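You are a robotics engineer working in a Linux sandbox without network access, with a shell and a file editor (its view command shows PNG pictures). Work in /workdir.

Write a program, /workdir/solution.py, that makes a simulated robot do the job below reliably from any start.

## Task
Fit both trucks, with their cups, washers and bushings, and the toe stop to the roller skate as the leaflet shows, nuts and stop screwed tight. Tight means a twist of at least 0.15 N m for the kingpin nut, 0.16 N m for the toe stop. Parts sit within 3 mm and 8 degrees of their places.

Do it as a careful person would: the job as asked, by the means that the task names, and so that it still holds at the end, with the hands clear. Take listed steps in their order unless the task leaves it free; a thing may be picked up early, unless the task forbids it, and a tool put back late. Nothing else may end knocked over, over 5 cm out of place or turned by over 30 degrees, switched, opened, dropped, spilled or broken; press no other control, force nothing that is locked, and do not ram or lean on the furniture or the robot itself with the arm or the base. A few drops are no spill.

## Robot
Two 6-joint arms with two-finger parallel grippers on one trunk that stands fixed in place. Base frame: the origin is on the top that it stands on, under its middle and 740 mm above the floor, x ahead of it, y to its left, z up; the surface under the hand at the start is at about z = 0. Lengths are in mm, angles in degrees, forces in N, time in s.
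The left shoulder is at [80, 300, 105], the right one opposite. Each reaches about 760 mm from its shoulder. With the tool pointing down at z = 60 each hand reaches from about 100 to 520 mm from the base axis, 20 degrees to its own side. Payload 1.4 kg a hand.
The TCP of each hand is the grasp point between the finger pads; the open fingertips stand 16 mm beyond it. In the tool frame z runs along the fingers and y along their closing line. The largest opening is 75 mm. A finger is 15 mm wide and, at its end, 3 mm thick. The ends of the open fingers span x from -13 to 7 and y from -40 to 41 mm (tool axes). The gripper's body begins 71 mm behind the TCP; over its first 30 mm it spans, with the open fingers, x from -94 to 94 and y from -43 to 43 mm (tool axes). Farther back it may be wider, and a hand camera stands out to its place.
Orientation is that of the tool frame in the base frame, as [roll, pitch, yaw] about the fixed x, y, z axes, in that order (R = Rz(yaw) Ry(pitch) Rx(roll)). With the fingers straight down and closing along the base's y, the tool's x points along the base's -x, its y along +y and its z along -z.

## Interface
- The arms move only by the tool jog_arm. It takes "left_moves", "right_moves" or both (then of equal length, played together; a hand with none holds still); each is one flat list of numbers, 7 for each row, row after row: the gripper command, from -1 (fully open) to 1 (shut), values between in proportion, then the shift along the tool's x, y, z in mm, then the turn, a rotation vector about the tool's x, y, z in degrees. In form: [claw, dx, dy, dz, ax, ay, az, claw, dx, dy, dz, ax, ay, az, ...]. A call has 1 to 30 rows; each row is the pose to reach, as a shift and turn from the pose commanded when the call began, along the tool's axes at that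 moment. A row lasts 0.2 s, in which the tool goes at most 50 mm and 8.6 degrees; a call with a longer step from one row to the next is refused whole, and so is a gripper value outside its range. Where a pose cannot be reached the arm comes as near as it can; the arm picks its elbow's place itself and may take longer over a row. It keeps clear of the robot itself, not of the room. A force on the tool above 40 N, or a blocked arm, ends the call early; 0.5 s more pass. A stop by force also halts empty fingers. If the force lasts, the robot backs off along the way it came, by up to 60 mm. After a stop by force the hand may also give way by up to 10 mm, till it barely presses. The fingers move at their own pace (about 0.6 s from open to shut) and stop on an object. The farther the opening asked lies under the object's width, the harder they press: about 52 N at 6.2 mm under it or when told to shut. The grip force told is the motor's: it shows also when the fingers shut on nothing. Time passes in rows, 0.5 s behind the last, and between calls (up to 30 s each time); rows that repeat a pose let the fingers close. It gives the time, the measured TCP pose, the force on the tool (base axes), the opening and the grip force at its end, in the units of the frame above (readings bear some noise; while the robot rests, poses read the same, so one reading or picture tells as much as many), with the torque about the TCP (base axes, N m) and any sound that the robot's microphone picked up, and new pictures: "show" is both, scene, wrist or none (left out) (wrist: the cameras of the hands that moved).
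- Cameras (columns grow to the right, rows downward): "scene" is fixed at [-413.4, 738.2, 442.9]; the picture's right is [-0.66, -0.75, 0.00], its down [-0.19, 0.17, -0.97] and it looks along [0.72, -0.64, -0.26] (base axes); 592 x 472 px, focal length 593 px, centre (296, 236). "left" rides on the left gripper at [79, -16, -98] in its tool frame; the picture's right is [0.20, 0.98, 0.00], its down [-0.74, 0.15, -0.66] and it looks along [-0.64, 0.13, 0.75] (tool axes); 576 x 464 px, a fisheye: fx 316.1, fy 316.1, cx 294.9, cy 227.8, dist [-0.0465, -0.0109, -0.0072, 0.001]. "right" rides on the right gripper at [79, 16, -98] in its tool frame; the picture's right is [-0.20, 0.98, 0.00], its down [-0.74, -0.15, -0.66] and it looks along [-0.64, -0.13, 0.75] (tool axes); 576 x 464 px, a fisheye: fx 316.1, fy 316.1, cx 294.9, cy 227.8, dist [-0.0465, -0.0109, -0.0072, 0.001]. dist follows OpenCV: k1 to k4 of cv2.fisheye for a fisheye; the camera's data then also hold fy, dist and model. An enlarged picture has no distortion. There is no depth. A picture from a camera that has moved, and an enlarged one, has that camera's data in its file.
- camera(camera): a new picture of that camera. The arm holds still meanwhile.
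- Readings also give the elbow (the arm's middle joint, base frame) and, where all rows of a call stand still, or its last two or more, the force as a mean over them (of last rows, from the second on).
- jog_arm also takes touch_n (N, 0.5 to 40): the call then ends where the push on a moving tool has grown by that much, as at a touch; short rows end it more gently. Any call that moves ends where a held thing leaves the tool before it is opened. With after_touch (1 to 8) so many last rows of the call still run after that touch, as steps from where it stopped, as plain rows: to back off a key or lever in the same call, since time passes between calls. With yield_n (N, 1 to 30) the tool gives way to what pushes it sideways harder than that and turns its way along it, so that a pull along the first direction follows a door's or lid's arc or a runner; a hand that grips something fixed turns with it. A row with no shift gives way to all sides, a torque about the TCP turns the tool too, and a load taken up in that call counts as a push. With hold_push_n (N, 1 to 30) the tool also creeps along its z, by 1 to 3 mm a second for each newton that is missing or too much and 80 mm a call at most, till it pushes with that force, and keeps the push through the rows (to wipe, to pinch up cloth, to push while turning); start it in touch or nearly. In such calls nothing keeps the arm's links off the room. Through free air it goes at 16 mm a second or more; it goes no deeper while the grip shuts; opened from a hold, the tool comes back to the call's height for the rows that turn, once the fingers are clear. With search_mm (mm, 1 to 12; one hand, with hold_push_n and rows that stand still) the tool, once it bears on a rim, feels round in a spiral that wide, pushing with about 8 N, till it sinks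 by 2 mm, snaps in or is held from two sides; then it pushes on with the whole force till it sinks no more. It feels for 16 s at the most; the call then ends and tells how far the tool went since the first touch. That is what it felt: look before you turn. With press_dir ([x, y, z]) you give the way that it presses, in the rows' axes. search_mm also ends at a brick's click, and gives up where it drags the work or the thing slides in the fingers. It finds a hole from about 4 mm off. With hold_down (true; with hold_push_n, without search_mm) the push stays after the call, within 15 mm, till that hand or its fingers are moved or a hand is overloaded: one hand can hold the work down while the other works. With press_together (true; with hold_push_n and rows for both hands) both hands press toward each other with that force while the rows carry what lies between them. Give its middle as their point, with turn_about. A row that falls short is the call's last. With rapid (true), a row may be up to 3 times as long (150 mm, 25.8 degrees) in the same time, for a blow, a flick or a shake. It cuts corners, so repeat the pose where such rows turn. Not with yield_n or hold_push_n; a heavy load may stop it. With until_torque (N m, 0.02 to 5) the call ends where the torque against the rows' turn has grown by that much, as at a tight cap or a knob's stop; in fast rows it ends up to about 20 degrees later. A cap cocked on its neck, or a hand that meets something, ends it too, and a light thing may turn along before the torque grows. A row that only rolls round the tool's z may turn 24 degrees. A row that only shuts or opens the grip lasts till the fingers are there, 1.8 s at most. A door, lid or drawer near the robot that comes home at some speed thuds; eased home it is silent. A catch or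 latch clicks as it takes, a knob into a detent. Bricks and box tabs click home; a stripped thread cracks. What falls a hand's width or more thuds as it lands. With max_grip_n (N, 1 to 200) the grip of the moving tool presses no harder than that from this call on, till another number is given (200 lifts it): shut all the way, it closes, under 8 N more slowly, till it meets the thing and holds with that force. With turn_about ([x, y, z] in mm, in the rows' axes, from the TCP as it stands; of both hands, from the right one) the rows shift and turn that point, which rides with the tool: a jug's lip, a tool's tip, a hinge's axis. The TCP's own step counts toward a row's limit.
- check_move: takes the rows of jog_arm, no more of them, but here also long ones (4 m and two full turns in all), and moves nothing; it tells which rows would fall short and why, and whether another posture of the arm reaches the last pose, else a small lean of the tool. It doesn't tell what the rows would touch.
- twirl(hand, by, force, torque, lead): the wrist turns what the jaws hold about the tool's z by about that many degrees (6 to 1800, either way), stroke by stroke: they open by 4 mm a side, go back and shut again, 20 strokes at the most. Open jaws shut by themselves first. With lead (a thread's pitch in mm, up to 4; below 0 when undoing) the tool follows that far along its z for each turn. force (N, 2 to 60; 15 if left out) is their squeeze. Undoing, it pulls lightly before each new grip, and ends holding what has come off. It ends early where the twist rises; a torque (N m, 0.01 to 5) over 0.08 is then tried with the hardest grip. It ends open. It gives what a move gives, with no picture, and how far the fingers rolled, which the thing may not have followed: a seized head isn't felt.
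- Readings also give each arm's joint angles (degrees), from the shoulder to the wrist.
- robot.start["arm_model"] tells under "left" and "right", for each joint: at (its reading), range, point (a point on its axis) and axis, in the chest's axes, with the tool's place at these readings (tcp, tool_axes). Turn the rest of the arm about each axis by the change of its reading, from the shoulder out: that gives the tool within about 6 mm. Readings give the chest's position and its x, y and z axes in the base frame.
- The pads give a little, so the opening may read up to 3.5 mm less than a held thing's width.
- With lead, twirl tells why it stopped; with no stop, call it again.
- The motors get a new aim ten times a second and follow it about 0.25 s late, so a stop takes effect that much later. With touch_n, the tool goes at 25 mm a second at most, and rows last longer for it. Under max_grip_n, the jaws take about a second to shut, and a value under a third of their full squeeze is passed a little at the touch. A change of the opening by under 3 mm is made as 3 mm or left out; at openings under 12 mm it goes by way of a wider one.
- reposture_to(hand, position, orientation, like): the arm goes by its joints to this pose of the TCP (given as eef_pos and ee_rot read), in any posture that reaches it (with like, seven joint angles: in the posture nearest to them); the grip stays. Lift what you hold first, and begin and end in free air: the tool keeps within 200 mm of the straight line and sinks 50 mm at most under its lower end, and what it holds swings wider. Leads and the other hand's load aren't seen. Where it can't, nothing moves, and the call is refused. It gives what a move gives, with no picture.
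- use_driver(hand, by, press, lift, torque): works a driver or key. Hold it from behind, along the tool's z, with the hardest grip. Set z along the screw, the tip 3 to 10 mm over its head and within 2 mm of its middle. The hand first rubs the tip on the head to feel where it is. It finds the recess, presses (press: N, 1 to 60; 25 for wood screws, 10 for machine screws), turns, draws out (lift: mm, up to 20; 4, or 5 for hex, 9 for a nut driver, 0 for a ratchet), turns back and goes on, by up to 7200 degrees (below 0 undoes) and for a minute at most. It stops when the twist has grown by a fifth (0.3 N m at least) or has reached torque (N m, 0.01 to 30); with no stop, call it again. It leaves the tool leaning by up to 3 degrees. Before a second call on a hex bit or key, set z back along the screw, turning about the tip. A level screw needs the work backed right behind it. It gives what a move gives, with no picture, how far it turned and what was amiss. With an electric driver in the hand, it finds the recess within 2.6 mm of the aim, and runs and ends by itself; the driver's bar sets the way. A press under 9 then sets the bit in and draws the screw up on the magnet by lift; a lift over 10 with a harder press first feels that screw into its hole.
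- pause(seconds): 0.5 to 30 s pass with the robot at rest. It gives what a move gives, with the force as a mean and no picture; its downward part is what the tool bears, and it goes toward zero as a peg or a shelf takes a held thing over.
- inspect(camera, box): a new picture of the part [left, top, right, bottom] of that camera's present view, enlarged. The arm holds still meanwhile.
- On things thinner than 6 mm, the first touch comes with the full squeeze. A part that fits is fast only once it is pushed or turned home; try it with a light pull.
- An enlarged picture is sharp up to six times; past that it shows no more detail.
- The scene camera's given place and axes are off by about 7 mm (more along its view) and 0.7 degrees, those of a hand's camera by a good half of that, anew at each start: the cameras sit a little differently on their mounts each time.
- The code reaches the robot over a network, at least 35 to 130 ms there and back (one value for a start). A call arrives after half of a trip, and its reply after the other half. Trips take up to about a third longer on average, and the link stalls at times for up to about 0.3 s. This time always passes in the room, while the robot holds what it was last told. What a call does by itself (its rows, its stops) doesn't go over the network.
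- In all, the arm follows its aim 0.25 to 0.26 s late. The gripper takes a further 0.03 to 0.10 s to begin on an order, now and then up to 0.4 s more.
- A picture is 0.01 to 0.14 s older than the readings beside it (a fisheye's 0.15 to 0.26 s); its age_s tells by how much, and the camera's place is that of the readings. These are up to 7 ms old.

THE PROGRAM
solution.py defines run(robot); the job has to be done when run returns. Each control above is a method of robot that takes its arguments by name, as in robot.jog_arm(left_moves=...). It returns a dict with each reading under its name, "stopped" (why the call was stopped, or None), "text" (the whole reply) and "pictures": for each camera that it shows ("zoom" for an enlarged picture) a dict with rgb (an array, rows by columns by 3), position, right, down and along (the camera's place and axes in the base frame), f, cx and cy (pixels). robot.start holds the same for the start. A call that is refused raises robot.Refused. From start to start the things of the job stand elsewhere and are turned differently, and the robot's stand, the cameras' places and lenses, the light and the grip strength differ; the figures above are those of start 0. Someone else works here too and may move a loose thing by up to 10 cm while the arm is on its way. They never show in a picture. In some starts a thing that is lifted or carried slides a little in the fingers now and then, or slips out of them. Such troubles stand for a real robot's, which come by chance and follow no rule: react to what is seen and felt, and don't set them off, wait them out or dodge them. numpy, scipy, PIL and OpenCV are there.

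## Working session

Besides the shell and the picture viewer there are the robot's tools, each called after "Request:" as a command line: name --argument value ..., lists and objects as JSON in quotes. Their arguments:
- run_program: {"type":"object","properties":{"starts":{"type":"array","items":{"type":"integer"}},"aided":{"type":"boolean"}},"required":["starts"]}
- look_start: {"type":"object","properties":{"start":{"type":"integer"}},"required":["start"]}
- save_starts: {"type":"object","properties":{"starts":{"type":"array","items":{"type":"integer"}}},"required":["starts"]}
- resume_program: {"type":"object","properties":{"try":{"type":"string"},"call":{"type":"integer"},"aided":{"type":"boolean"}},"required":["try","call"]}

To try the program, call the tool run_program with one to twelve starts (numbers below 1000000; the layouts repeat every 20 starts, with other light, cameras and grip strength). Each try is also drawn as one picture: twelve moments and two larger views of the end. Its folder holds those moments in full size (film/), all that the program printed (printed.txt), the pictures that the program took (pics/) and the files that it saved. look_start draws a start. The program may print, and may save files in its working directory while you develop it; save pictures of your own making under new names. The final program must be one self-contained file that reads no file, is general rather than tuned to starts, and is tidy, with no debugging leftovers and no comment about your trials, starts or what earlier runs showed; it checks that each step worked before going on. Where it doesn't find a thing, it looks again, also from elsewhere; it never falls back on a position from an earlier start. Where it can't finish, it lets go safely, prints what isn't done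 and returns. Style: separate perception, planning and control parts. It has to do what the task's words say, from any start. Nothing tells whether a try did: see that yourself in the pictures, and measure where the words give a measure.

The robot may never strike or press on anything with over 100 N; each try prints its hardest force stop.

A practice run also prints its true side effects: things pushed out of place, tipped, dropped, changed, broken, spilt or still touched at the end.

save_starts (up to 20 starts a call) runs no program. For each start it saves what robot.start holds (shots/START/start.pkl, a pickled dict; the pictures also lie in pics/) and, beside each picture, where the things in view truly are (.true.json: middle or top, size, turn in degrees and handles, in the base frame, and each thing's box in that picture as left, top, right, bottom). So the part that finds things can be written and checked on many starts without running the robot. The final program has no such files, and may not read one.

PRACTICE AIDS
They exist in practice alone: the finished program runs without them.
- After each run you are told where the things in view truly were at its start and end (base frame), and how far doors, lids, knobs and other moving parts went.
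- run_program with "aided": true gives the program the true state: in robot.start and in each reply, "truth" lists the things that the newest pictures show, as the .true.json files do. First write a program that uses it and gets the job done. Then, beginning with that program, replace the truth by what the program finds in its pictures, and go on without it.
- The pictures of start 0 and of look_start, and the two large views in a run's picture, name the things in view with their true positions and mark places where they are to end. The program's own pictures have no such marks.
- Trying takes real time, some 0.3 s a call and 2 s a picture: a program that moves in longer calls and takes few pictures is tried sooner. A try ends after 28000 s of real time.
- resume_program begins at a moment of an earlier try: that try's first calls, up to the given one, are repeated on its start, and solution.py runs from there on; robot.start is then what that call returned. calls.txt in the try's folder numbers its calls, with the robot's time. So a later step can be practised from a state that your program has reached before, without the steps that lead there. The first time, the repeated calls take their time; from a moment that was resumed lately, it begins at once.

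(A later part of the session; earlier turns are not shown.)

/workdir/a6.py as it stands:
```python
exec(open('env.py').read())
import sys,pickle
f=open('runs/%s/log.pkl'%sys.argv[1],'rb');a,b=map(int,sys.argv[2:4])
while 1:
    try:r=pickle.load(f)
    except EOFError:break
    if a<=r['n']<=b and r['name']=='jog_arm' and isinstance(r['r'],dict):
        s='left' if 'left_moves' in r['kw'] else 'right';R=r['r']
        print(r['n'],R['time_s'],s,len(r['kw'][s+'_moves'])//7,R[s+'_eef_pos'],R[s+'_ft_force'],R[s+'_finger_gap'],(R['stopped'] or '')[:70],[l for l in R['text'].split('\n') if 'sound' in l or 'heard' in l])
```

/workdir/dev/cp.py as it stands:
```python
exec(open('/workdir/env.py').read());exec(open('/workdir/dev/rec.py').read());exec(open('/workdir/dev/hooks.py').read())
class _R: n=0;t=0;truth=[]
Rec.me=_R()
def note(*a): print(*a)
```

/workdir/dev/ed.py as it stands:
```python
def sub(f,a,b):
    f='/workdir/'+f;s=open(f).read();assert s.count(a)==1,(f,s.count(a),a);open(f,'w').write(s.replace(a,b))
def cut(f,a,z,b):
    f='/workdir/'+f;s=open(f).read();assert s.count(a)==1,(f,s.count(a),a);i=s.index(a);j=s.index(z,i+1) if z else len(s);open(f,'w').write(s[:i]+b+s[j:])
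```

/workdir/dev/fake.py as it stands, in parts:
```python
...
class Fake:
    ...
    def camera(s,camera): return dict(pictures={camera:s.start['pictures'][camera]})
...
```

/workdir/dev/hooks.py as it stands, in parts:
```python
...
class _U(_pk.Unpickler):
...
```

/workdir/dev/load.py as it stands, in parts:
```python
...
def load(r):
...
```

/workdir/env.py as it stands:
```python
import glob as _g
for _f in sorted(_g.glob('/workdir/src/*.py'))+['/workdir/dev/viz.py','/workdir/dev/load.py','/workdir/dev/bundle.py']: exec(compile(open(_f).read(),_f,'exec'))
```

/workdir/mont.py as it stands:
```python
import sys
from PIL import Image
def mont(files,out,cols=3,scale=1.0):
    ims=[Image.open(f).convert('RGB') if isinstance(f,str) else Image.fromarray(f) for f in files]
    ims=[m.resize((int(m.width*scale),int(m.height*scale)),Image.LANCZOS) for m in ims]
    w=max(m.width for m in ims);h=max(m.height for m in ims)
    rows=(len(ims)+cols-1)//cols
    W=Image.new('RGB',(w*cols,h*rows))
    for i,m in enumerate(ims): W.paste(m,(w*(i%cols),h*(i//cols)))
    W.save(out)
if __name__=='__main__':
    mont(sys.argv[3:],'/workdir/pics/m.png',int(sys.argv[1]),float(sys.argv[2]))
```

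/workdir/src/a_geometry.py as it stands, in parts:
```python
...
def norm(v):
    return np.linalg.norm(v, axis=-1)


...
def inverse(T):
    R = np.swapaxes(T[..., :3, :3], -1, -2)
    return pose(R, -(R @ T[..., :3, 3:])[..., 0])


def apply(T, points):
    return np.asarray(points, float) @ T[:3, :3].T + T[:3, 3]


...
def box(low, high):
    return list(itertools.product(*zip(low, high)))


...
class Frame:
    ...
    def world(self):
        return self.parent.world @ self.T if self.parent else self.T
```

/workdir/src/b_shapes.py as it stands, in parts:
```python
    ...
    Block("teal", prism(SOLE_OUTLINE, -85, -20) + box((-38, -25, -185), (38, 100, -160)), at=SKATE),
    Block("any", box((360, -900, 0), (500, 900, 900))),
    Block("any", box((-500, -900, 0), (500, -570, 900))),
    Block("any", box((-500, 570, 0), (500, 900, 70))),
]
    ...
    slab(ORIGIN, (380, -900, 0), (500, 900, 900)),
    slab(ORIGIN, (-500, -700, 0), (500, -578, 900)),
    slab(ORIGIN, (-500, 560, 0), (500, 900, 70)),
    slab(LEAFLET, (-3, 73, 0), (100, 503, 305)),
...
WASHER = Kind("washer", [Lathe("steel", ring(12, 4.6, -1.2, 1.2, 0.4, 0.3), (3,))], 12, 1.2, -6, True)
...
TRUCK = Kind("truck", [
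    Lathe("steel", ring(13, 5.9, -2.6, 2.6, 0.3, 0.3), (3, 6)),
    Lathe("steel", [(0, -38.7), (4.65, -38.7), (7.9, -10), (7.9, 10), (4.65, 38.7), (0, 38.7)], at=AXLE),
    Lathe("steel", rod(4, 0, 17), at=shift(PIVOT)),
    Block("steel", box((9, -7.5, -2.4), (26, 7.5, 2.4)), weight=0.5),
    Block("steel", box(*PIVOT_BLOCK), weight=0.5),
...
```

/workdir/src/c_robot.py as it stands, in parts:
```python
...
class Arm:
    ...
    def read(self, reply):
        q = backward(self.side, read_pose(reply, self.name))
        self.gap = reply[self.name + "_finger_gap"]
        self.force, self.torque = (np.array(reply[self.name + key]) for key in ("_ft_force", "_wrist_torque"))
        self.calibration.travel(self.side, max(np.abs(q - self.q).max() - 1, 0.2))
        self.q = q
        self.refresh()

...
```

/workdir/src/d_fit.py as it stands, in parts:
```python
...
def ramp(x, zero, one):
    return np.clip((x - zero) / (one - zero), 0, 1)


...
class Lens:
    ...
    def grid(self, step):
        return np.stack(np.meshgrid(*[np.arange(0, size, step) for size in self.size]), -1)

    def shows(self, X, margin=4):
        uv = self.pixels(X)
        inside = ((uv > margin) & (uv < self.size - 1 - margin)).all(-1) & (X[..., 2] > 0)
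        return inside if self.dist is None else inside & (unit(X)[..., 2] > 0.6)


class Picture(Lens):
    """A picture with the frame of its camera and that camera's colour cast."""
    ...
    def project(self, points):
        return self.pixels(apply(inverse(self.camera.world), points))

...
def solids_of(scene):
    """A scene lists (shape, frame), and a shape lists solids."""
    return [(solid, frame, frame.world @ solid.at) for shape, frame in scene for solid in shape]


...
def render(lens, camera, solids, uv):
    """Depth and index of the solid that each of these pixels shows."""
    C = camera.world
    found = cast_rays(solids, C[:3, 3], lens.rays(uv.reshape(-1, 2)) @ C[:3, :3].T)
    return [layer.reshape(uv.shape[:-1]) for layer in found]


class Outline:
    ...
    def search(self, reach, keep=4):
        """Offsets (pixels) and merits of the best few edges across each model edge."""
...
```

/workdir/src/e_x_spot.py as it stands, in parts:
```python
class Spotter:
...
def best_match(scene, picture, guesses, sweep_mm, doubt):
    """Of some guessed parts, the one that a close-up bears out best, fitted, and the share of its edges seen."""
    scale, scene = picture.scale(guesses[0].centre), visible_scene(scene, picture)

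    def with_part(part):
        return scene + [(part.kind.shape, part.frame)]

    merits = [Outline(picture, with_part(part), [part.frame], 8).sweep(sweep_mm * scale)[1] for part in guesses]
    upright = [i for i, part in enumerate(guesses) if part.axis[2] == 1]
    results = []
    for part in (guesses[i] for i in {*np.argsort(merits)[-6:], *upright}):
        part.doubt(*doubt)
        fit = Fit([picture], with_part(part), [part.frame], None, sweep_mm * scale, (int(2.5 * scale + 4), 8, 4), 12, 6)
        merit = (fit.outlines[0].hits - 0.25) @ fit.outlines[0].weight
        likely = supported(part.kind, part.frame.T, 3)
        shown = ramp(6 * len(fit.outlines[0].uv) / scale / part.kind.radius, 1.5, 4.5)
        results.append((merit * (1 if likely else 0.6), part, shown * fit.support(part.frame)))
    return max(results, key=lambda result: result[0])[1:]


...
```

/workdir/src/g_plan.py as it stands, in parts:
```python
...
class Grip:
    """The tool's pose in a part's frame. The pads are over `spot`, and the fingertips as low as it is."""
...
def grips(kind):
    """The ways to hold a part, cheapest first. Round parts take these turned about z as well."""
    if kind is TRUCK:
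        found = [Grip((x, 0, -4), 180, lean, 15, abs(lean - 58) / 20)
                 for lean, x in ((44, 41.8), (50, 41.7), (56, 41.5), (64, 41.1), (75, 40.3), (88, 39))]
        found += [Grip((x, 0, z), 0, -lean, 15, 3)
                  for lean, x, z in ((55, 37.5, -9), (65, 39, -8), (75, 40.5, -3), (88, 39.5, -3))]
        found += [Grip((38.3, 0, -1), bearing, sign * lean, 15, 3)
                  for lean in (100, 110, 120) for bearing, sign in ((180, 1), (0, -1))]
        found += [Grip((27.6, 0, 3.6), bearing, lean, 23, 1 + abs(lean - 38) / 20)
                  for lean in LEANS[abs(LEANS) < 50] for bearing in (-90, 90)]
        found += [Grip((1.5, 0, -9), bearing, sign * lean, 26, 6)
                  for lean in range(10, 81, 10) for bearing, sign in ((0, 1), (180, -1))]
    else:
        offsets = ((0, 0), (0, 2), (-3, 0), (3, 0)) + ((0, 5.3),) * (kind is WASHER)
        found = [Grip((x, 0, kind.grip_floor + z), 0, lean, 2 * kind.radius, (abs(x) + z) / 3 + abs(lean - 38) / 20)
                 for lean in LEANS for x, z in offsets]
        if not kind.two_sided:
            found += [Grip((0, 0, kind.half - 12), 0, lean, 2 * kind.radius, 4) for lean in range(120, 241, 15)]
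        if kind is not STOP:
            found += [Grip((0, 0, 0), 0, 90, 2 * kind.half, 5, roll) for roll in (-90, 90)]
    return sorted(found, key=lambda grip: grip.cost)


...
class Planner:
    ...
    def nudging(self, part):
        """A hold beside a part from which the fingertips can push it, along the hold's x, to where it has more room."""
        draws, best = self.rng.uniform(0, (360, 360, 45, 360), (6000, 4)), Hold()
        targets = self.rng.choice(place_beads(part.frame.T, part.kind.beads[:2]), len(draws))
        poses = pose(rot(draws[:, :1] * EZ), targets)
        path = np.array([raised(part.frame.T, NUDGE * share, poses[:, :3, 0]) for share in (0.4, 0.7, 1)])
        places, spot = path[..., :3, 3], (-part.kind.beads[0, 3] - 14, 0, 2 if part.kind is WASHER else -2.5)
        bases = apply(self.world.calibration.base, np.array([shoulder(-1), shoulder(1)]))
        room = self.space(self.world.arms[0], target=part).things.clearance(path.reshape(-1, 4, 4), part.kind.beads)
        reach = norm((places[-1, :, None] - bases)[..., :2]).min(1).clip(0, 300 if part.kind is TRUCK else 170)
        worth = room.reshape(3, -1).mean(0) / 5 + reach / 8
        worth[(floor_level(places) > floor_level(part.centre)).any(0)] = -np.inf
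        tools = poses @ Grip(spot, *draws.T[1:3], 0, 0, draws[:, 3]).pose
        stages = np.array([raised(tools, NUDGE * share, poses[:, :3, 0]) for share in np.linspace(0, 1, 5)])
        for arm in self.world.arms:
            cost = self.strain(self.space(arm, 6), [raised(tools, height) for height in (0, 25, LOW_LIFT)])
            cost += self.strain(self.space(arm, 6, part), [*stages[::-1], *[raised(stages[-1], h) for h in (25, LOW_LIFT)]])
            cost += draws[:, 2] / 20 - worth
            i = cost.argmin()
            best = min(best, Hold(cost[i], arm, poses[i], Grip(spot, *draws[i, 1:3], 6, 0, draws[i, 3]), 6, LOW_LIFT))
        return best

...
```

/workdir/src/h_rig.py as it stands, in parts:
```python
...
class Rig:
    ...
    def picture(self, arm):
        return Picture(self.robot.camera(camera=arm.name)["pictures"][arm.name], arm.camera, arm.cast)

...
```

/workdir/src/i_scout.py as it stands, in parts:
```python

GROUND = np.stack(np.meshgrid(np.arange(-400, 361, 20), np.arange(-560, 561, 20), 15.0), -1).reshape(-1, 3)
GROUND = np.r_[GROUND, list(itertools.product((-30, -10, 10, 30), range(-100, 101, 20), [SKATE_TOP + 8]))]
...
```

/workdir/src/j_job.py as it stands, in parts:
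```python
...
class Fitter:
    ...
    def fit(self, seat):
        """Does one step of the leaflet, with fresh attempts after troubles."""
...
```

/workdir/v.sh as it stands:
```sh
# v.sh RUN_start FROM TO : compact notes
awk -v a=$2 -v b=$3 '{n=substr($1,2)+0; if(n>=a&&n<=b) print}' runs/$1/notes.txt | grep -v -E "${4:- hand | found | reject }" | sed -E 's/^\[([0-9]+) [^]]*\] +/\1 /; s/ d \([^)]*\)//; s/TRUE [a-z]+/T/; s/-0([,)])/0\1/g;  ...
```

```bash
cd /workdir && grep -E "INJECT|TROUBLE|PICK|NUDGE|LOSE" runs/025_start102/notes.txt | sed -n 8,34p | cut -c1-150; echo; grep -E "INJECT|TROUBLE|PICK|NUDGE" runs/025_start104/notes.txt | grep -A14 "INJECT tru" | tail -18 | cut -c1-150; grep "found.*bus" runs/025_start102/notes.txt | tail -8 | cut -c1-150
```

```text
[222 352s 694] TROUBLE the right arm was stopped: injected _pl place travel follow
[223 354s 695] LOSE bus(106.0,-211.7,207.6) t8
[226 356s 705] PICK bus(-40.8,321.4,18.8) t0 left cost 0.3 lean 40 w21 o35 
[256 400s 776] PICK tru(44.1,222.3,33.6) t1 left cost 5.7 lean 40 w23 o37 
[287 444s 865] PICK tru(43.8,-231.9,33.7) t1 right cost 6.1 lean 46 w23 o37 
[331 504s 987] PICK bus(108.3,-211.1,18.4) t0 right cost 1.4 lean 46 w21 o35 
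[345 529s 1015] INJECT bus(120.4,-148.6,271.5) t13
[347 532s 1018] TROUBLE the right arm was stopped: injected _pl place travel follow
[348 534s 1019] LOSE bus(120.2,-148.2,271.6) t13
[371 554s 1076] PICK bus(-109.1,-221.1,22.8) t93 right cost 3.5 lean 62 w21 o35 
[375 570s 1087] LOSE bus(-109.1,-221.1,22.8) t93
[375 570s 1087] TROUBLE a bushing was moved fit fetch pick confirm
[392 595s 1133] PICK bus(-149.4,-280.9,10.6) t91 left cost 13.5 lean 88 w21 o31 
[483 700s 1322] PICK bus(-212.6,-133.9,11.0) t85 right cost 3.8 lean 62 w21 o31 
[487 714s 1333] LOSE bus(-212.6,-133.9,11.0) t85
[493 714s 1344] TROUBLE a bushing was moved fit fetch pick confirm
[528 751s 1416] PICK bus(-256.2,-236.5,11.0) t85 right cost 2.6 lean 53 w21 o31 
[533 759s 1424] LOSE bus(-260.7,-236.3,11.0) t85
[533 759s 1424] TROUBLE a bushing was moved fit fetch pick confirm
[618 845s 1578] TROUBLE no bushing is to be found run run fit fetch
[696 946s 1735] TROUBLE no bushing is to be found run run fit fetch
[711 965s 1760] LOSE nut(-112.6,141.8,20.5) t1
[758 1031s 1857] TROUBLE no bushing is to be found run run fit fetch
[808 1079s 1938] LOSE nut(-111.2,140.6,19.3) t0
[844 1110s 1996] TROUBLE no bushing is to be found run run fit fetch
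[908 1202s 2125] TROUBLE no bushing is to be found run run fit fetch
[993 1292s 2282] LOSE nut(-112.4,140.0,18.9) t1

[659 929s 1738] PICK tru(-174.5,431.9,9.7) t25 left cost 11.0 lean 56 w15 o29 DETOUR (-163,420,8)
[679 961s 1777] PICK tru(-158.7,418.8,8.0) t25 left cost 7.5 lean 40 w23 o37 
[712 1011s 1855] PICK tru(43.3,-233.0,34.5) t1 right cost 5.0 lean 56 w15 o29 
[729 1040s 1892] INJECT tru(56.3,-205.1,146.2) t5
[731 1043s 1895] TROUBLE the right arm was stopped: injected _pl place travel follow
[735 1048s 1904] NUDGE tru(54.8,-193.6,19.9) t26
[745 1075s 1948] TROUBLE a truck lay where it can't be gripped run run fit fetch
[749 1079s 1957] NUDGE tru(39.2,-125.7,21.9) t25
[760 1106s 2022] TROUBLE a truck lay where it can't be gripped run run fit fetch
[764 1111s 2035] NUDGE tru(78.6,-139.2,21.4) t26
[773 1132s 2079] TROUBLE a truck lay where it can't be gripped run run fit fetch
[777 1137s 2091] NUDGE tru(68.3,-90.5,22.5) t26
[787 1162s 2138] TROUBLE a truck lay where it can't be gripped run run fit fetch
[795 1176s 2165] NUDGE tru(77.3,-65.6,20.6) t26
[804 1197s 2199] TROUBLE a truck lay where it can't be gripped run run fit fetch
[815 1213s 2229] NUDGE tru(320.5,-117.8,13.8) t125
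[826 1239s 2252] TROUBLE a truck lay where it can't be gripped run run fit fetch
[830 1242s 2260] NUDGE tru(292.6,-78.9,13.7) t124
[11 5s 31]  found 0.71 bus(-94.1,200.6,18.9) t2 (-6) TRUE bus(1,-1,-1) t0
[22 5s 90]  found 0.71 bus(57.1,-367.7,6.2) t2 (-8) TRUE bus(1,1,-0) t180
[23 5s 93]  found 0.68 bus(-149.4,-280.9,10.3) t91 (-7) TRUE bus(0,-0,-0) t90
[226 356s 699]  found 0.62 bus(108.3,-211.1,18.4) t2 (-8) TRUE bus(-0,0,-0) t180
[369 554s 1066]  found 0.81 bus(-109.1,-221.1,22.5) t93 (0) TRUE was(14,-24,0) t0
[483 700s 1318]  found 0.56 bus(-212.6,-133.9,10.6) t85 (-8) TRUE toe(106,82,20) t0
[528 751s 1413]  found 0.73 bus(-256.2,-236.5,10.5) t85 (0) TRUE was(161,-8,13) t0
[1340 1742s 2959]  found 0.70 bus(-208.7,-118.4,10.5) t79 (0) TRUE toe(102,66,20) t0
```

```bash
cd /workdir && d=runs/025_start102; python3 mont.py 4 0.6 $d/ov_0369_id.jpg $d/ov_0483_id.jpg $d/ov_0528_id.jpg $d/ov_1340_id.jpg $d/ov_0533_part0.jpg $d/ov_0375_hand0.jpg $d/ov_0487_hand0.jpg $(ls $d/ov_036*_hand0.jpg | tail -1); sh v.sh 025_start102 366 376 xxx
```

```text
367 hand r True (-0.1,-0.0,-0.1,-1.0,-0.3,-0.1)
368 reject .00 bus(-159.1,64.6,10.4) t90 (0) T(31,-39,8) t0
369 found .81 bus(-109.1,-221.1,22.5) t93 (0) T(14,-24,0) t0
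370 reject .04 bus(-123.4,90.2,10.5) t92 (0) T(13,50,7) t0
371 reject .00 bus(-125.2,-98.1,6.0) t0 (0) T(18,46,25) t0
371 PICK bus(-109.1,-221.1,22.8) t93 right cost 3.5 lean 62 w21 o35 
375 hand r True (.2,-0.0,.1,.2,-1.2,-0.6)
375 LOSE bus(-109.1,-221.1,22.8) t93
375 TROUBLE a bushing was moved fit fetch pick confirm
```

View /workdir/pics/m.png

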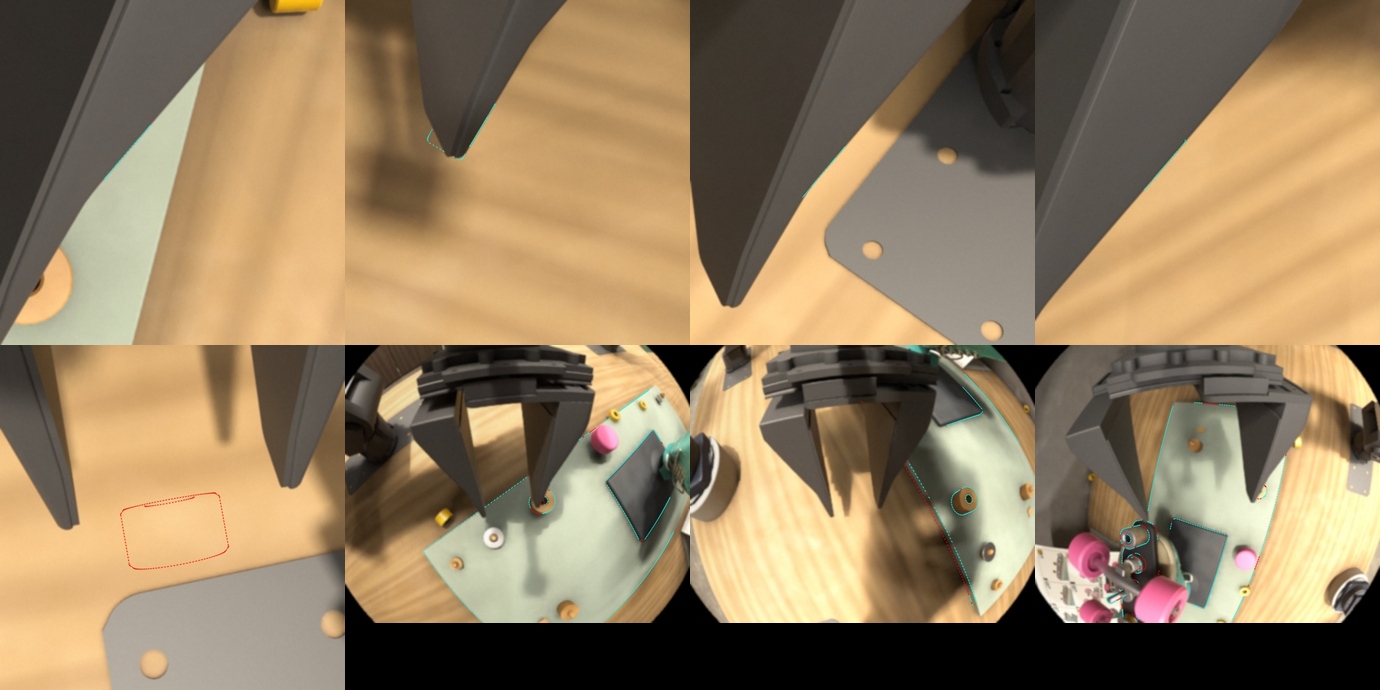

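```bash
cd /workdir && n=$(grep -n "STEP front upper washer" runs/025_start106/notes.txt | sed -E 's/.*\[([0-9]+) .*/\1/'); sh v.sh 025_start106 $n $((n+130)) | head -70
```

```text
760 seen (.50,.52) (.5,.6) was(.7,38.4,239.5) t1 T(0,1,0) t1
760 STEP front upper washer
760 PICK was(-34.2,263.1,13.2) t0 left cost 2.9 lean 46 w24 o38 
765 part .80 was(-34.8,263.2,12.6) t0 T(0,0,0) t0
769 part .66 was(-34.8,263.3,13.2) t0 T(0,0,0) t0
775 held 22.6 (.1,.8,.2,1.8,.0,-1.1) (0)
778 TROUBLE the right arm was stopped: stopped in row 8 (left hand): the held thing left the tool; the commanded pose is now the measured one place wa
778 letgo was(1.0,-31.9,266.5) t0 F (-1,1,-2) .0
780 seen (.13) (.6) was(-0.9,-30.2,239.6) t4 T(0,1,-32) t0
780 seen (.15) (.6) was(-1.2,-30.5,238.6) t2 T(0,1,-31) t0
783 seen (.07,.17) (.6,.6) was(-1.4,-28.5,242.5) t3 T(0,0,-35) t0
783 seen (.08,.16) (.6,.6) was(-1.2,-28.8,242.3) t1 T(0,0,-34) t0
786 seen (.09,.17) (.6,.6) was(.1,-28.5,239.7) t3 T(-1,0,-32) t0
786 seen (.07,.18) (.6,.6) was(.9,-29.9,241.6) t1 T(-2,1,-34) t0
789 seen (.08,.17) (.6,.6) was(2.3,-28.8,248.1) t5 T(-3,0,-40) t0
789 seen (.09,.13) (.6,.6) was(-0.6,-28.2,242.3) t3 T(0,-1,-34) t0
792 seen (.09,.22) (.6,.6) was(1.0,-29.4,239.7) t1 T(-2,0,-32) t0
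792 seen (.07,.21) (.6,.6) was(.7,-29.5,241.0) t4 T(-2,0,-33) t0
792 LOSE was(.0,-29.0,239.6) t0
792 TROUBLE the front upper washer isn't in its place run fit recover check_seat
797 PICK was(-82.9,2.4,13.2) t0 right cost 3.4 lean 46 w24 o34 
806 part .66 was(-83.7,2.8,13.5) t0 T(0,-2,0) t0
810 part .72 was(-83.8,1.9,13.0) t0 T(0,-1,0) t0
817 PICK was(-83.8,1.9,13.2) t0 left cost 4.5 lean 46 w24 o34 
821 part .62 was(-92.8,.2,13.7) t1 T(0,0,-1) t0
821 TROUBLE a washer lies otherwise than it seemed fit fetch pick confirm
822 PICK was(-92.8,.2,13.7) t0 right cost 5.2 lean 53 w24 o38 
827 part .74 was(-93.7,.8,12.5) t1 T(1,-1,0) t0
831 part .61 was(-93.8,.2,13.6) t0 T(1,0,-1) t0
838 PICK was(-93.8,.2,13.6) t0 left cost 6.2 lean 53 w24 o38 
843 part .69 was(-95.8,9.0,12.4) t0 T(0,-1,1) t0
843 TROUBLE a washer lies otherwise than it seemed fit fetch pick confirm
844 PICK was(-95.8,9.0,13.2) t0 right cost 6.1 lean 46 w24 o34 
851 part .64 was(-95.8,10.2,12.5) t0 T(0,-2,1) t0
854 part .55 was(-92.4,13.5,11.3) t1 T(-4,-6,2) t0
861 PICK was(-92.4,13.5,13.2) t0 left cost 6.0 lean 53 w24 o34 
866 part .14 was(-79.3,8.0,15.4) t1 T(-20,-6,-2) t0
866 LOSE was(-79.3,8.0,15.4) t1
866 TROUBLE a washer was moved fit fetch pick confirm
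878 PICK was(-100.0,4.8,13.3) t0 right cost 7.7 lean 40 w24 o34 
887 part .64 was(-100.2,2.0,12.3) t0 T(1,0,1) t0
```

```bash
cd /workdir && cat > t9.py <<'E'
exec(open('dev/cp.py').read())
ims=[]
for run in ('025_start102','025_start116','025_start104'):
  L=load('runs/'+run);n,f=_U(open(sorted(glob.glob('runs/%s/cp_*'%run))[-1],'rb')).load()
  for tgt in ((380,-200,0),(0,-600,0),(0,580,0)):
    best=[]
    for e in L[8:]:
        if e['name']!='camera': continue
        a=f.world.arms[e['kw']['camera']=='right'];k=max(x['n'] for x in L if x['n']<e['n'] and x['name']=='jog_arm' and isinstance(x['r'],dict));a.read(L[k]['r'])
        s=apply(inverse(a.camera.world),np.array(tgt,float))
        if a.lens.shows(s[None],40)[0]: best.append((norm(s),e['n'],k,a))
    if not best: continue
    _,n,k,a=min(best,key=lambda b:b[0]);a.read(L[k]['r']);P=Picture(L[n]['r']['pictures'][a.name],a.camera);im=P.rgb.clip(0,255).astype(np.uint8).copy()
    for pts,c in (([(380,y,0) for y in range(-600,601,20)],(0,255,0)),([(x,-600,0) for x in range(-400,381,20)],(0,255,0)),([(x,-578,0) for x in range(-400,381,20)],(255,0,0)),([(x,560,0) for x in range(-400,381,20)],(255,0,0)),([(x,600,0) for x in range(-400,381,20)],(0,255,0))):
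        pts=np.array(pts,float);ok=a.lens.shows(apply(inverse(a.camera.world),pts),0)
        for u in P.project(pts)[ok]: cv2.circle(im,tuple(u.astype(int).tolist()),1,c,-1)
    fn='pics/w%d.png'%len(ims);cv2.imwrite(fn,im[::-1,::-1,::-1]);ims.append(fn)
os.system('python3 mont.py 3 0.85 '+' '.join(ims))
E
python3 t9.py
```

```text
(no output)
```

View /workdir/pics/m.png

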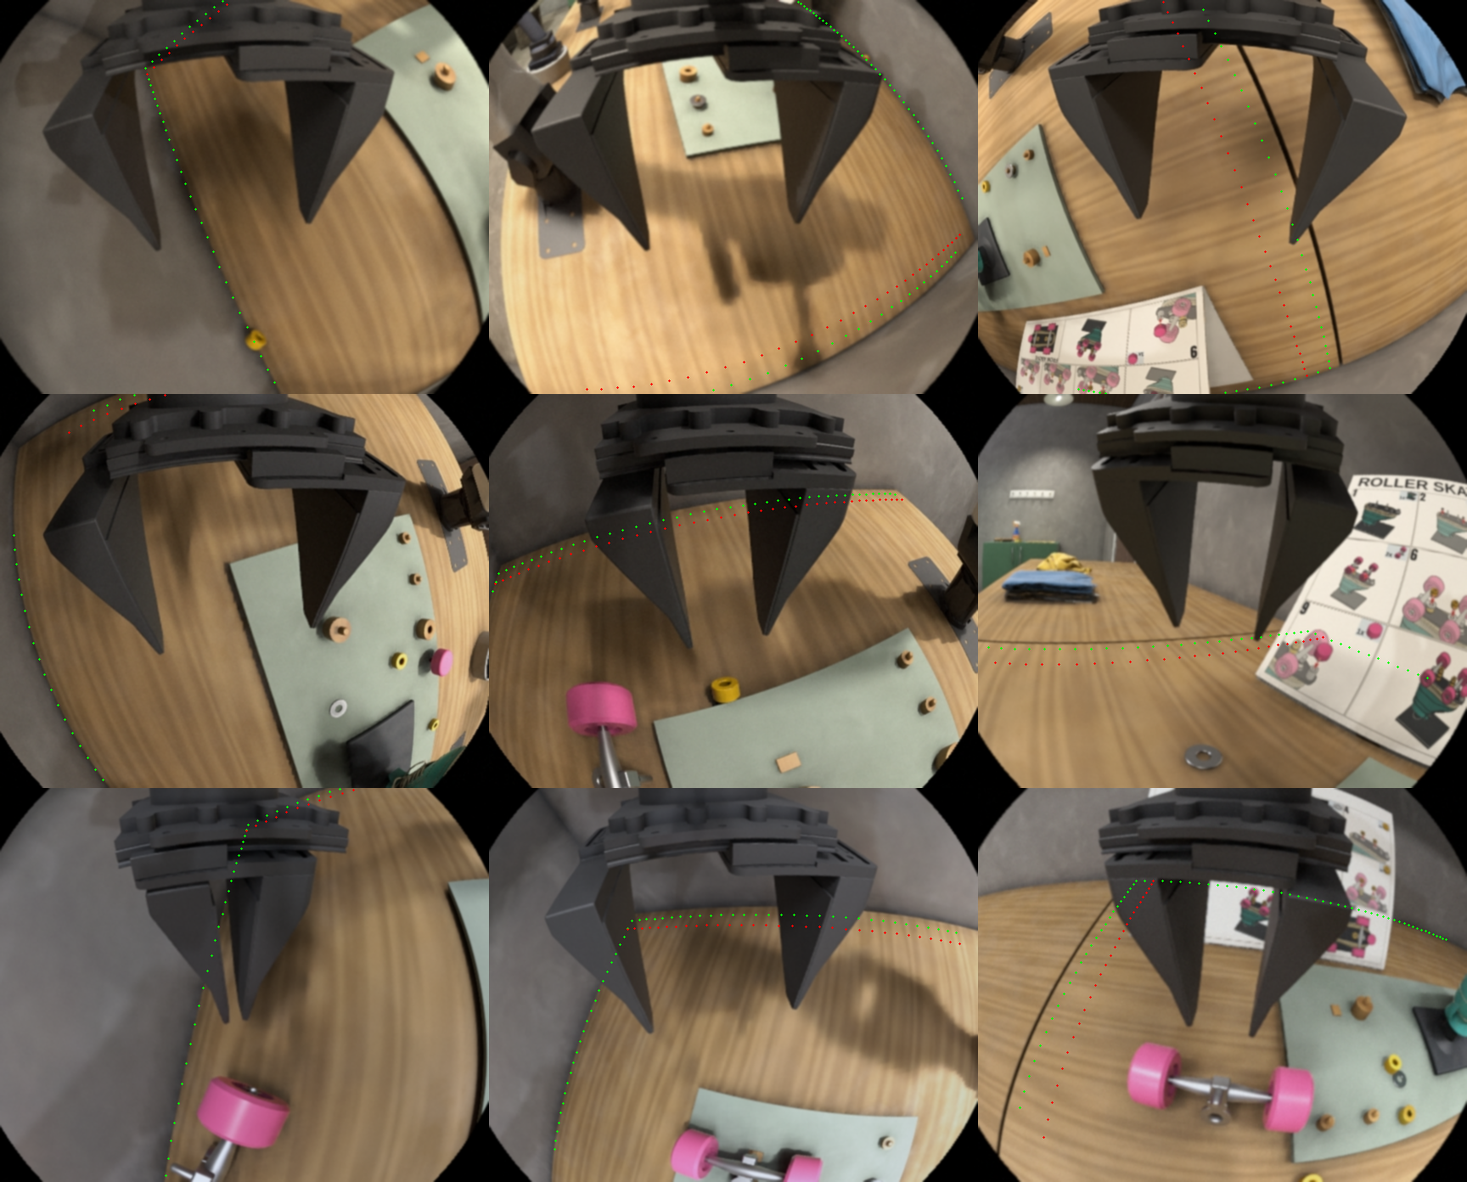

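```bash
cd /workdir && python3 a6.py 025_start106 807 816 | cut -c1-120; python3 a6.py 025_start106 829 837| cut -c1-120; python3 a6.py 025_start106 850 861| cut -c1-120;  python3 a6.py 025_start106 888 897| cut -c1-120; d=runs/025_start106; python3 mont.py 4 0.6 $d/ov_0810_part0.jpg $d/ov_0831_part0.jpg $d/ov_0854_part0.jpg $d/ov_0866_part0.jpg; cat > a8.py <<'E'
import glob,re,sys
for f in sorted(glob.glob('runs/02[4-9]_*/notes.txt')):
    L=open(f).read().split('\n')
    for i,l in enumerate(L):
        m=re.search(r'PICK was\(([-\d.]+),([-\d.]+),([-\d.]+)\) t\d+ (\w+) cost \S+ lean (\S+) w24 o(\d+)',l)
        if m and float(m[3])<18:
            n=0
            for k in L[i+1:]:
                n+=' part ' in k
                if ' held ' in k: r='ok'+k.split('held')[1][:5];break
                if 'PICK' in k or "doesn't hold" in k: r='MISS';break
                if 'TROUBLE' in k: r=None;break
            if r: print(f[5:-10],m[1],m[2],m[3],m[4][0],m[5],m[6],r,end=' | ')
E
python3 a8.py
```

```text
807 1230.6 right 3 [281.8, -32.9, 51.1] [1.8, 0.1, -0.2] 34.8  []
808 1231.3 right 1 [279.4, -31.0, 47.4] [1.2, 0.6, -0.6] 34.8  []
809 1232.1 right 1 [280.8, -31.8, 46.9] [-0.1, -0.5, -1.1] 34.8  []
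811 1234.1 right 6 [281.2, -31.3, 29.1] [-1.2, 1.1, 0.0] 34.8  []
812 1234.9 right 1 [283.6, -30.8, 27.7] [0.5, 1.0, 0.4] 34.8  []
813 1235.7 right 1 [282.5, -33.1, 27.8] [0.0, -0.3, 2.1] 34.8  []
814 1236.8 right 3 [283.6, -32.6, 27.4] [-0.3, -0.6, 1.0] 34.8  []
815 1239.2 right 3 [285.1, -32.1, 27.5] [-0.8, -0.2, 1.0] 0.0  []
816 1240.4 right 3 [285.2, -32.9, 27.4] [-0.8, 0.2, 1.9] 10.0  []
829 1289.8 right 1 [269.7, -33.9, 44.7] [0.5, -0.6, 0.9] 38.1  []
830 1290.6 right 1 [270.8, -34.7, 45.1] [0.5, 0.8, -0.7] 38.1  []
832 1292.5 right 6 [270.6, -34.9, 28.8] [-0.7, -0.5, 0.3] 38.1  []
833 1293.5 right 1 [270.8, -34.2, 26.9] [-0.7, -0.6, 0.9] 38.1  []
834 1294.3 right 1 [270.7, -33.2, 27.2] [0.1, 0.4, 0.7] 38.1  []
835 1295.5 right 3 [270.9, -31.7, 27.0] [-0.2, 0.2, 0.4] 38.1  []
836 1298.2 right 3 [273.7, -31.4, 28.7] [-0.9, 0.0, 1.6] 0.0  []
837 1299.6 right 3 [273.3, -32.2, 28.9] [-0.5, -0.5, 0.3] 10.0  []
852 1353.5 right 3 [269.7, -30.8, 48.6] [0.4, 1.6, 0.0] 34.0  []
853 1354.3 right 1 [269.6, -29.9, 45.7] [-0.2, 0.2, 0.6] 34.0  []
855 1356.2 right 6 [273.1, -24.9, 26.6] [-0.2, -0.5, 1.6] 34.0  []
856 1357.0 right 1 [275.0, -25.7, 26.8] [-0.3, -0.1, 0.9] 34.0  []
857 1357.8 right 1 [274.4, -25.8, 26.3] [-0.8, -0.4, 2.3] 34.0  []
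858 1359.0 right 3 [274.2, -24.3, 26.5] [0.1, 0.7, 1.6] 34.0  []
859 1361.4 right 3 [274.3, -24.3, 26.5] [0.6, -0.7, 0.8] 0.0  []
860 1362.8 right 3 [274.4, -24.4, 26.5] [1.1, -0.2, 1.3] 10.0  []
861 1365.0 right 8 [274.5, -25.1, 83.7] [0.4, 0.2, 0.2] 10.0  []
888 1432.8 right 3 [267.5, -29.7, 53.0] [0.4, 0.9, 0.4] 33.3  []
889 1433.6 right 1 [268.0, -30.7, 48.9] [0.4, -2.1, -0.6] 33.3  []
890 1434.5 right 1 [267.7, -30.2, 48.8] [-1.2, 1.5, 0.1] 33.3  []
892 1436.5 right 6 [267.0, -28.3, 32.3] [-0.3, -0.5, -0.4] 33.3  []
893 1437.3 right 1 [267.2, -29.5, 30.5] [-0.1, -2.4, 2.0] 33.3  []
894 1438.1 right 1 [266.1, -28.3, 30.5] [-0.7, 0.0, 0.4] 33.3  []
895 1439.2 right 3 [266.1, -28.0, 30.4] [-0.6, -0.3, 1.7] 33.3  []
896 1441.0 right 3 [266.0, -27.9, 30.3] [0.0, 0.2, 2.1] 21.1  []
897 1442.2 right 3 [265.5, -28.4, 46.1] [0.0, 0.1, -1.0] 21.1  []
024_start84 -73.7 -59.7 14.2 l 53 34 ok 21.1 | 024_start84 94.7 92.6 14.0 l -15 34 ok 21.3 | 024_start90 14.9 155.6 13.7 l 40 38 ok 22.8 | 024_start90 -64.3 164.6 14.4 l 46 38 ok 21.3 | 024_start92 10.7 131.4 14.1 l 53 38 MISS | 024_start96 -56.2 -168.3 14.1 l 40 38 ok 21.2 | 024_start96 -106.0 227.6 12.6 r 40 38 ok 21.2 | 025_start106 15.5 -175.9 13.2 r 40 38 ok 21.1 | 025_start106 -34.2 263.1 13.2 l 46 38 ok 22.6 | 025_start106 -82.9 2.4 13.2 r 46 34 MISS | 025_start106 -92.8 0.2 13.7 r 53 38 MISS | 025_start106 -95.8 9.0 13.2 r 46 34 MISS | 025_start106 -100.0 4.8 13.3 r 40 34 ok 21.1 | 025_start111 -63.6 238.2 13.2 l 34 38 ok 21.3 | 025_start111 -50.5 188.2 15.0 l 40 38 ok 22.8 | 025_start112 1.3 -215.8 13.9 r 40 38 ok 23.0 | 025_start112 -92.1 213.2 13.2 l 40 38 ok 21.2 | 025_start113 -23.7 208.1 13.2 l 40 38 ok 21.2 | 025_start116 62.2 -134.3 15.4 r 40 34 ok 21.3 | 025_start116 -71.3 240.8 13.2 l 22 38 ok 23.0 | 025_start116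 45.2 405.0 1.2 l 40 38 ok 21.7 | 
```

View /workdir/pics/m.png

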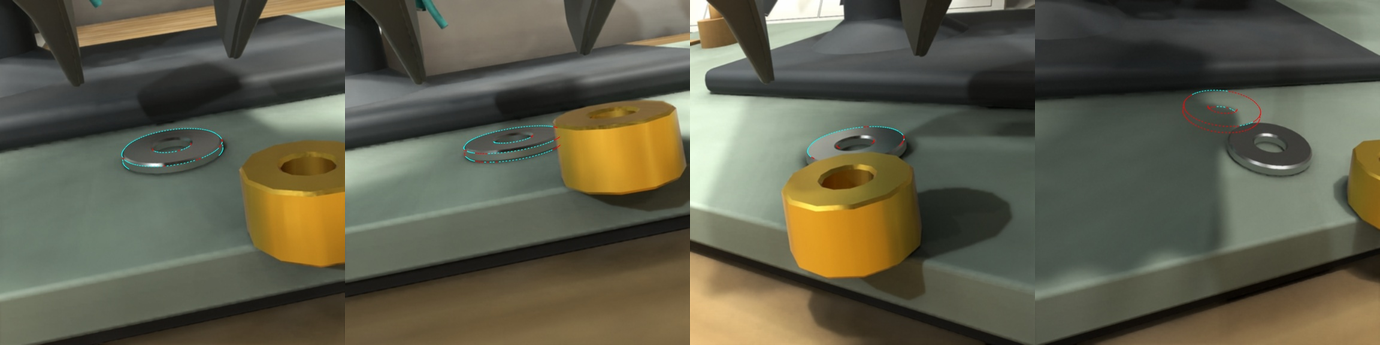

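```bash
cd /workdir && cat > e1.py <<'E'
exec(open('dev/ed.py').read())
sub('src/b_shapes.py','box((360, -900, 0), (500, 900, 900))','box((380, -900, 0), (500, 900, 900))')
sub('src/b_shapes.py','(500, -570, 900))','(500, -618, 900))')
sub('src/b_shapes.py','box((-500, 570, 0), (500, 900, 70))','box((-500, 660, 0), (500, 900, 70))')
sub('src/b_shapes.py','(500, -578, 900)','(500, -612, 900)')
sub('src/b_shapes.py','(-500, 560, 0), (500, 900, 70)','(-500, 660, 0), (500, 900, 70)')
sub('src/i_scout.py','np.arange(-400, 361, 20), np.arange(-560, 561, 20)','np.arange(-390, 371, 20), np.arange(-610, 631, 20)')
sub('src/g_plan.py','''        offsets = ((0, 0), (0, 2), (-3, 0), (3, 0)) + ((0, 5.3),) * (kind is WASHER)
        found = [Grip((x, 0, kind.grip_floor + z), 0, lean, 2 * kind.radius, (abs(x) + z) / 3 + abs(lean - 38) / 20)
                 for lean in LEANS for x, z in offsets]
''','''        found = [Grip((x, 0, kind.grip_floor + z), 0, lean, 2 * kind.radius, (abs(x) + z) / 3 + abs(lean - 38) / 20)
                 for lean in LEANS for x, z in ((0, 0), (0, 2), (-3, 0), (3, 0))]
        if kind is WASHER:
            found += [Grip((0, 0, -0.7), 0, lean, 24, 2 + abs(lean - 30) / 20 + 5 * (abs(lean) > 42)) for lean in LEANS]
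''')
sub('src/g_plan.py','''        reach = norm((places[-1, :, None] - bases)[..., :2]).min(1).clip(0, 300 if part.kind is TRUCK else 170)
        worth = room.reshape(3, -1).mean(0) / 5 + reach / 8
''','''        reach, wanted = norm((places[-1, :, None] - bases)[..., :2]).min(1), 300 if part.kind is TRUCK else 170
        from_skate = norm(np.maximum(np.abs(places[-1, :, :2]) - (0, 70), 0))
        worth = room.reshape(3, -1).mean(0) / 5 + from_skate.clip(0, wanted - 70) / 8
        worth += (reach.clip(0, wanted) - reach.clip(380, None)) / 8
''')
sub('src/e_x_spot.py','''        shown = ramp(6 * len(fit.outlines[0].uv) / scale / part.kind.radius, 1.5, 4.5)
''','''        own = render(picture, picture.camera, solids_of(with_part(part)[-1:]), picture.grid(12))[0]
        shown = ramp(6 * len(fit.outlines[0].uv) / scale / part.kind.radius, 1.5, 4.5)
        shown *= ramp((own < behind + 8).sum() / (np.isfinite(own).sum() + 0.1), 0.2, 0.45)
''')
sub('src/e_x_spot.py','''    results = []
    for part in (guesses''','''    behind, results = render(picture, picture.camera, solids_of(scene), picture.grid(12))[0], []
    for part in (guesses''')
E
python3 e1.py; cat src/d_fit.py | head -150
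```

```text
# ======================================================================================
# Perception
# ======================================================================================

MAT_COLOUR = (-0.055, 0.115)


def ramp(x, zero, one):
    return np.clip((x - zero) / (one - zero), 0, 1)


def likeness(paint, rg, gb, grey):
    """How well colours (log red/green, log green/blue, brightness) suit a paint, from 0 to 1."""
    if paint == "yellow":
        return ramp(gb - 0.5 * rg + 0.38 * ramp(grey, 190, 230), 0.38, 0.6) * ramp(rg, -0.15, -0.03)
    if paint == "pink":
        return ramp(rg - gb, 0.2, 0.45) * ramp(gb, 0.05, -0.05)
    if paint == "teal":
        return ramp(rg, -0.17, -0.3)
    if paint == "mat":
        return ramp(rg - 0.4 * gb, -0.02, -0.06) * ramp(rg, -0.26, -0.18) * ramp(gb, 0.4, 0.28)
    if paint == "wood":
        return ramp(rg + gb, 0.18, 0.36) * ramp(gb, 0.08, 0.18) * ramp(gb - 0.5 * rg, 0.6, 0.4)
    if paint == "sole":
        return ramp(gb, 0.04, 0.12) * ramp(gb, 0.6, 0.45) * ramp(rg, -0.12, -0.04) * ramp(grey, 40, 70)
    plain = ramp(np.hypot(rg - 0.03, gb - 0.06), 0.5, 0.25)
    if paint == "white":
        return plain * ramp(grey, 40, 80) * ramp(rg - 0.4 * gb, -0.11, -0.06) * ramp(rg + gb, 0.48, 0.36)
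    if paint in ("black", "finger"):
        return plain * ramp(grey, 170, 100)
    if paint == "steel":
        return np.maximum(plain, 0.5)
    return np.ones_like(rg)


class Lens:
    """Maps between points in the camera's axes and pixels."""

    def __init__(self, data):
        self.focal = np.array([data["f"], data.get("fy", data["f"])], float)
        self.centre = np.array([data["cx"], data["cy"]], float) - 0.5
        self.size = np.array(data["rgb"].shape[1::-1])
        self.dist = data["dist"] if data.get("model") == "fisheye" else None

    def _bend(self, theta):
        return theta * np.polyval(np.r_[self.dist[::-1], 1], theta ** 2)

    def pixels(self, X):
        if self.dist is None:
            return self.centre + self.focal * X[..., :2] / np.maximum(X[..., 2:], 1e-3)
        side = norm(X[..., :2])[..., None] + 1e-9
        theta = np.minimum(np.arctan2(side, X[..., 2:]), 1.4)
        return self.centre + self.focal * self._bend(theta) * X[..., :2] / side

    def rays(self, uv):
        xy = (np.asarray(uv, float) - self.centre) / self.focal
        if self.dist is None:
            return unit(np.concatenate([xy, np.ones_like(xy[..., :1])], -1))
        table = np.linspace(0, 1.4, 1000)
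        theta = np.interp(norm(xy), self._bend(table), table)[..., None]
        return np.concatenate([unit(xy) * np.sin(theta), np.cos(theta)], -1)

    def grid(self, step):
        return np.stack(np.meshgrid(*[np.arange(0, size, step) for size in self.size]), -1)

    def shows(self, X, margin=4):
        uv = self.pixels(X)
        inside = ((uv > margin) & (uv < self.size - 1 - margin)).all(-1) & (X[..., 2] > 0)
        return inside if self.dist is None else inside & (unit(X)[..., 2] > 0.6)


class Picture(Lens):
    """A picture with the frame of its camera and that camera's colour cast."""

    def __init__(self, data, camera, cast=(0.0, 0.0)):
        super().__init__(data)
        self.camera, self.cast, self._reduced = camera, cast, {}
        self.rgb = cv2.GaussianBlur(np.asarray(data["rgb"], np.float32), (0, 0), 0.8)

    def colours(self, rgb):
        logs = np.log(rgb + 8)
        return (logs[..., 0] - logs[..., 1] - self.cast[0],
                logs[..., 1] - logs[..., 2] - self.cast[1], rgb.mean(-1))

    def reduced(self, coarseness):
        """The colours of a smaller copy, and its edges in each of eight directions."""
        if coarseness not in self._reduced:
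            small = cv2.resize(self.rgb, None, fx=1 / coarseness, fy=1 / coarseness, interpolation=cv2.INTER_AREA)
            slopes = np.stack(np.gradient(small, axis=(1, 0)), -1) / (2.5 + 0.04 * small.mean(-1))[..., None, None]
            strength = norm(norm(slopes)) ** 2
            shares = [norm(slopes @ heading(22.5 * eighth)[:2]) ** 2 / (strength + 1e-6) for eighth in range(8)]
            self._reduced[coarseness] = self.colours(small), [
                cv2.GaussianBlur(np.float32(share ** 4 * strength / (strength + 1)), (0, 0), 1.0) for share in shares]
        return self._reduced[coarseness]

    def sample(self, uv):
        uv = uv.astype(np.float32)
        return cv2.remap(self.rgb, uv[..., 0], uv[..., 1], cv2.INTER_LINEAR,
                         borderMode=cv2.BORDER_REPLICATE)

    def project(self, points):
        return self.pixels(apply(inverse(self.camera.world), points))

    def scale(self, point):
        """Pixels to the millimetre at a point."""
        X = apply(inverse(self.camera.world), point)
        return self.focal[0] / (max(X[2], 30) if self.dist is None else norm(X))

    def on_level(self, uv, z):
        """Where the rays of these pixels meet the level plane at height z."""
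        C = self.camera.world
        rays = self.rays(uv) @ C[:3, :3].T
        return C[:3, 3] + rays * (z - C[2, 3]) / np.minimum(rays[..., 2:], -1e-3)


def solids_of(scene):
    """A scene lists (shape, frame), and a shape lists solids."""
    return [(solid, frame, frame.world @ solid.at) for shape, frame in scene for solid in shape]


def cast_rays(solids, eye, rays):
    """Depth and index of the first solid that each ray meets (-1 for none)."""
    nearest, which = np.full(len(rays), np.inf), np.full(len(rays), -1)
    for index, (solid, _, T) in enumerate(solids):
        toward = apply(T, solid.middle) - eye
        near = np.flatnonzero(toward @ toward - (rays @ toward) ** 2 <= solid.bound ** 2)
        if len(near):
            depth = solid.depth((eye - T[:3, 3]) @ T[:3, :3], rays[near] @ T[:3, :3])
            closer = depth < nearest[near]
            nearest[near[closer]], which[near[closer]] = depth[closer], index
    return nearest, which


def render(lens, camera, solids, uv):
    """Depth and index of the solid that each of these pixels shows."""
    C = camera.world
    found = cast_rays(solids, C[:3, 3], lens.rays(uv.reshape(-1, 2)) @ C[:3, :3].T)
    return [layer.reshape(uv.shape[:-1]) for layer in found]


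class Outline:
    """The edges that the `drawn` frames of a scene should show in a picture."""

    def __init__(self, picture, scene, drawn, spacing=6.0):
        self.picture, self.solids = picture, solids_of(scene)
        C = picture.camera.world
        eye, R = C[:3, 3], C[:3, :3]
        rows = [np.zeros((0, 7))]
```

```bash
cd /workdir && python3 - <<'E'
import json,glob,pickle
import numpy as np
B=np.array([(318,18),(318,-82),(368,18),(368,-32),(368,68),(368,18),(368,-32),(318,118),(318,18),(368,68),(368,-82),(318,18),(368,-32),(368,-32),(368,-82),(318,-32),(318,18),(318,18),(318,-82),(268,-32)])
names={}
for n in range(20):
    for f in glob.glob('shots/%d/**/*.true.json'%n,recursive=True):
        d=json.load(open(f))
        L=d if isinstance(d,list) else next(v for v in d.values() if isinstance(v,list))
        for t in L: names.setdefault(t['name'],[]).append((n,t.get('centre')))
print({k:len(v) for k,v in names.items()})
E
python3 mont.py 3 0.8 $(for n in 0 7 14; do ls shots/$n/pics/*scene.png shots/$n/*scene.png 2>/dev/null | head -1; done)
```

```text
{'pivot cup': 120, 'cushion washer': 231, 'yellow bushing': 225, 'skate truck': 120, 'kingpin nut': 105, 'toe stop': 60, 'right wheel of the rear truck': 30, 'right wheel of the front truck': 30, 'left wheel of the rear truck': 24, 'left wheel of the front truck': 15}
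```

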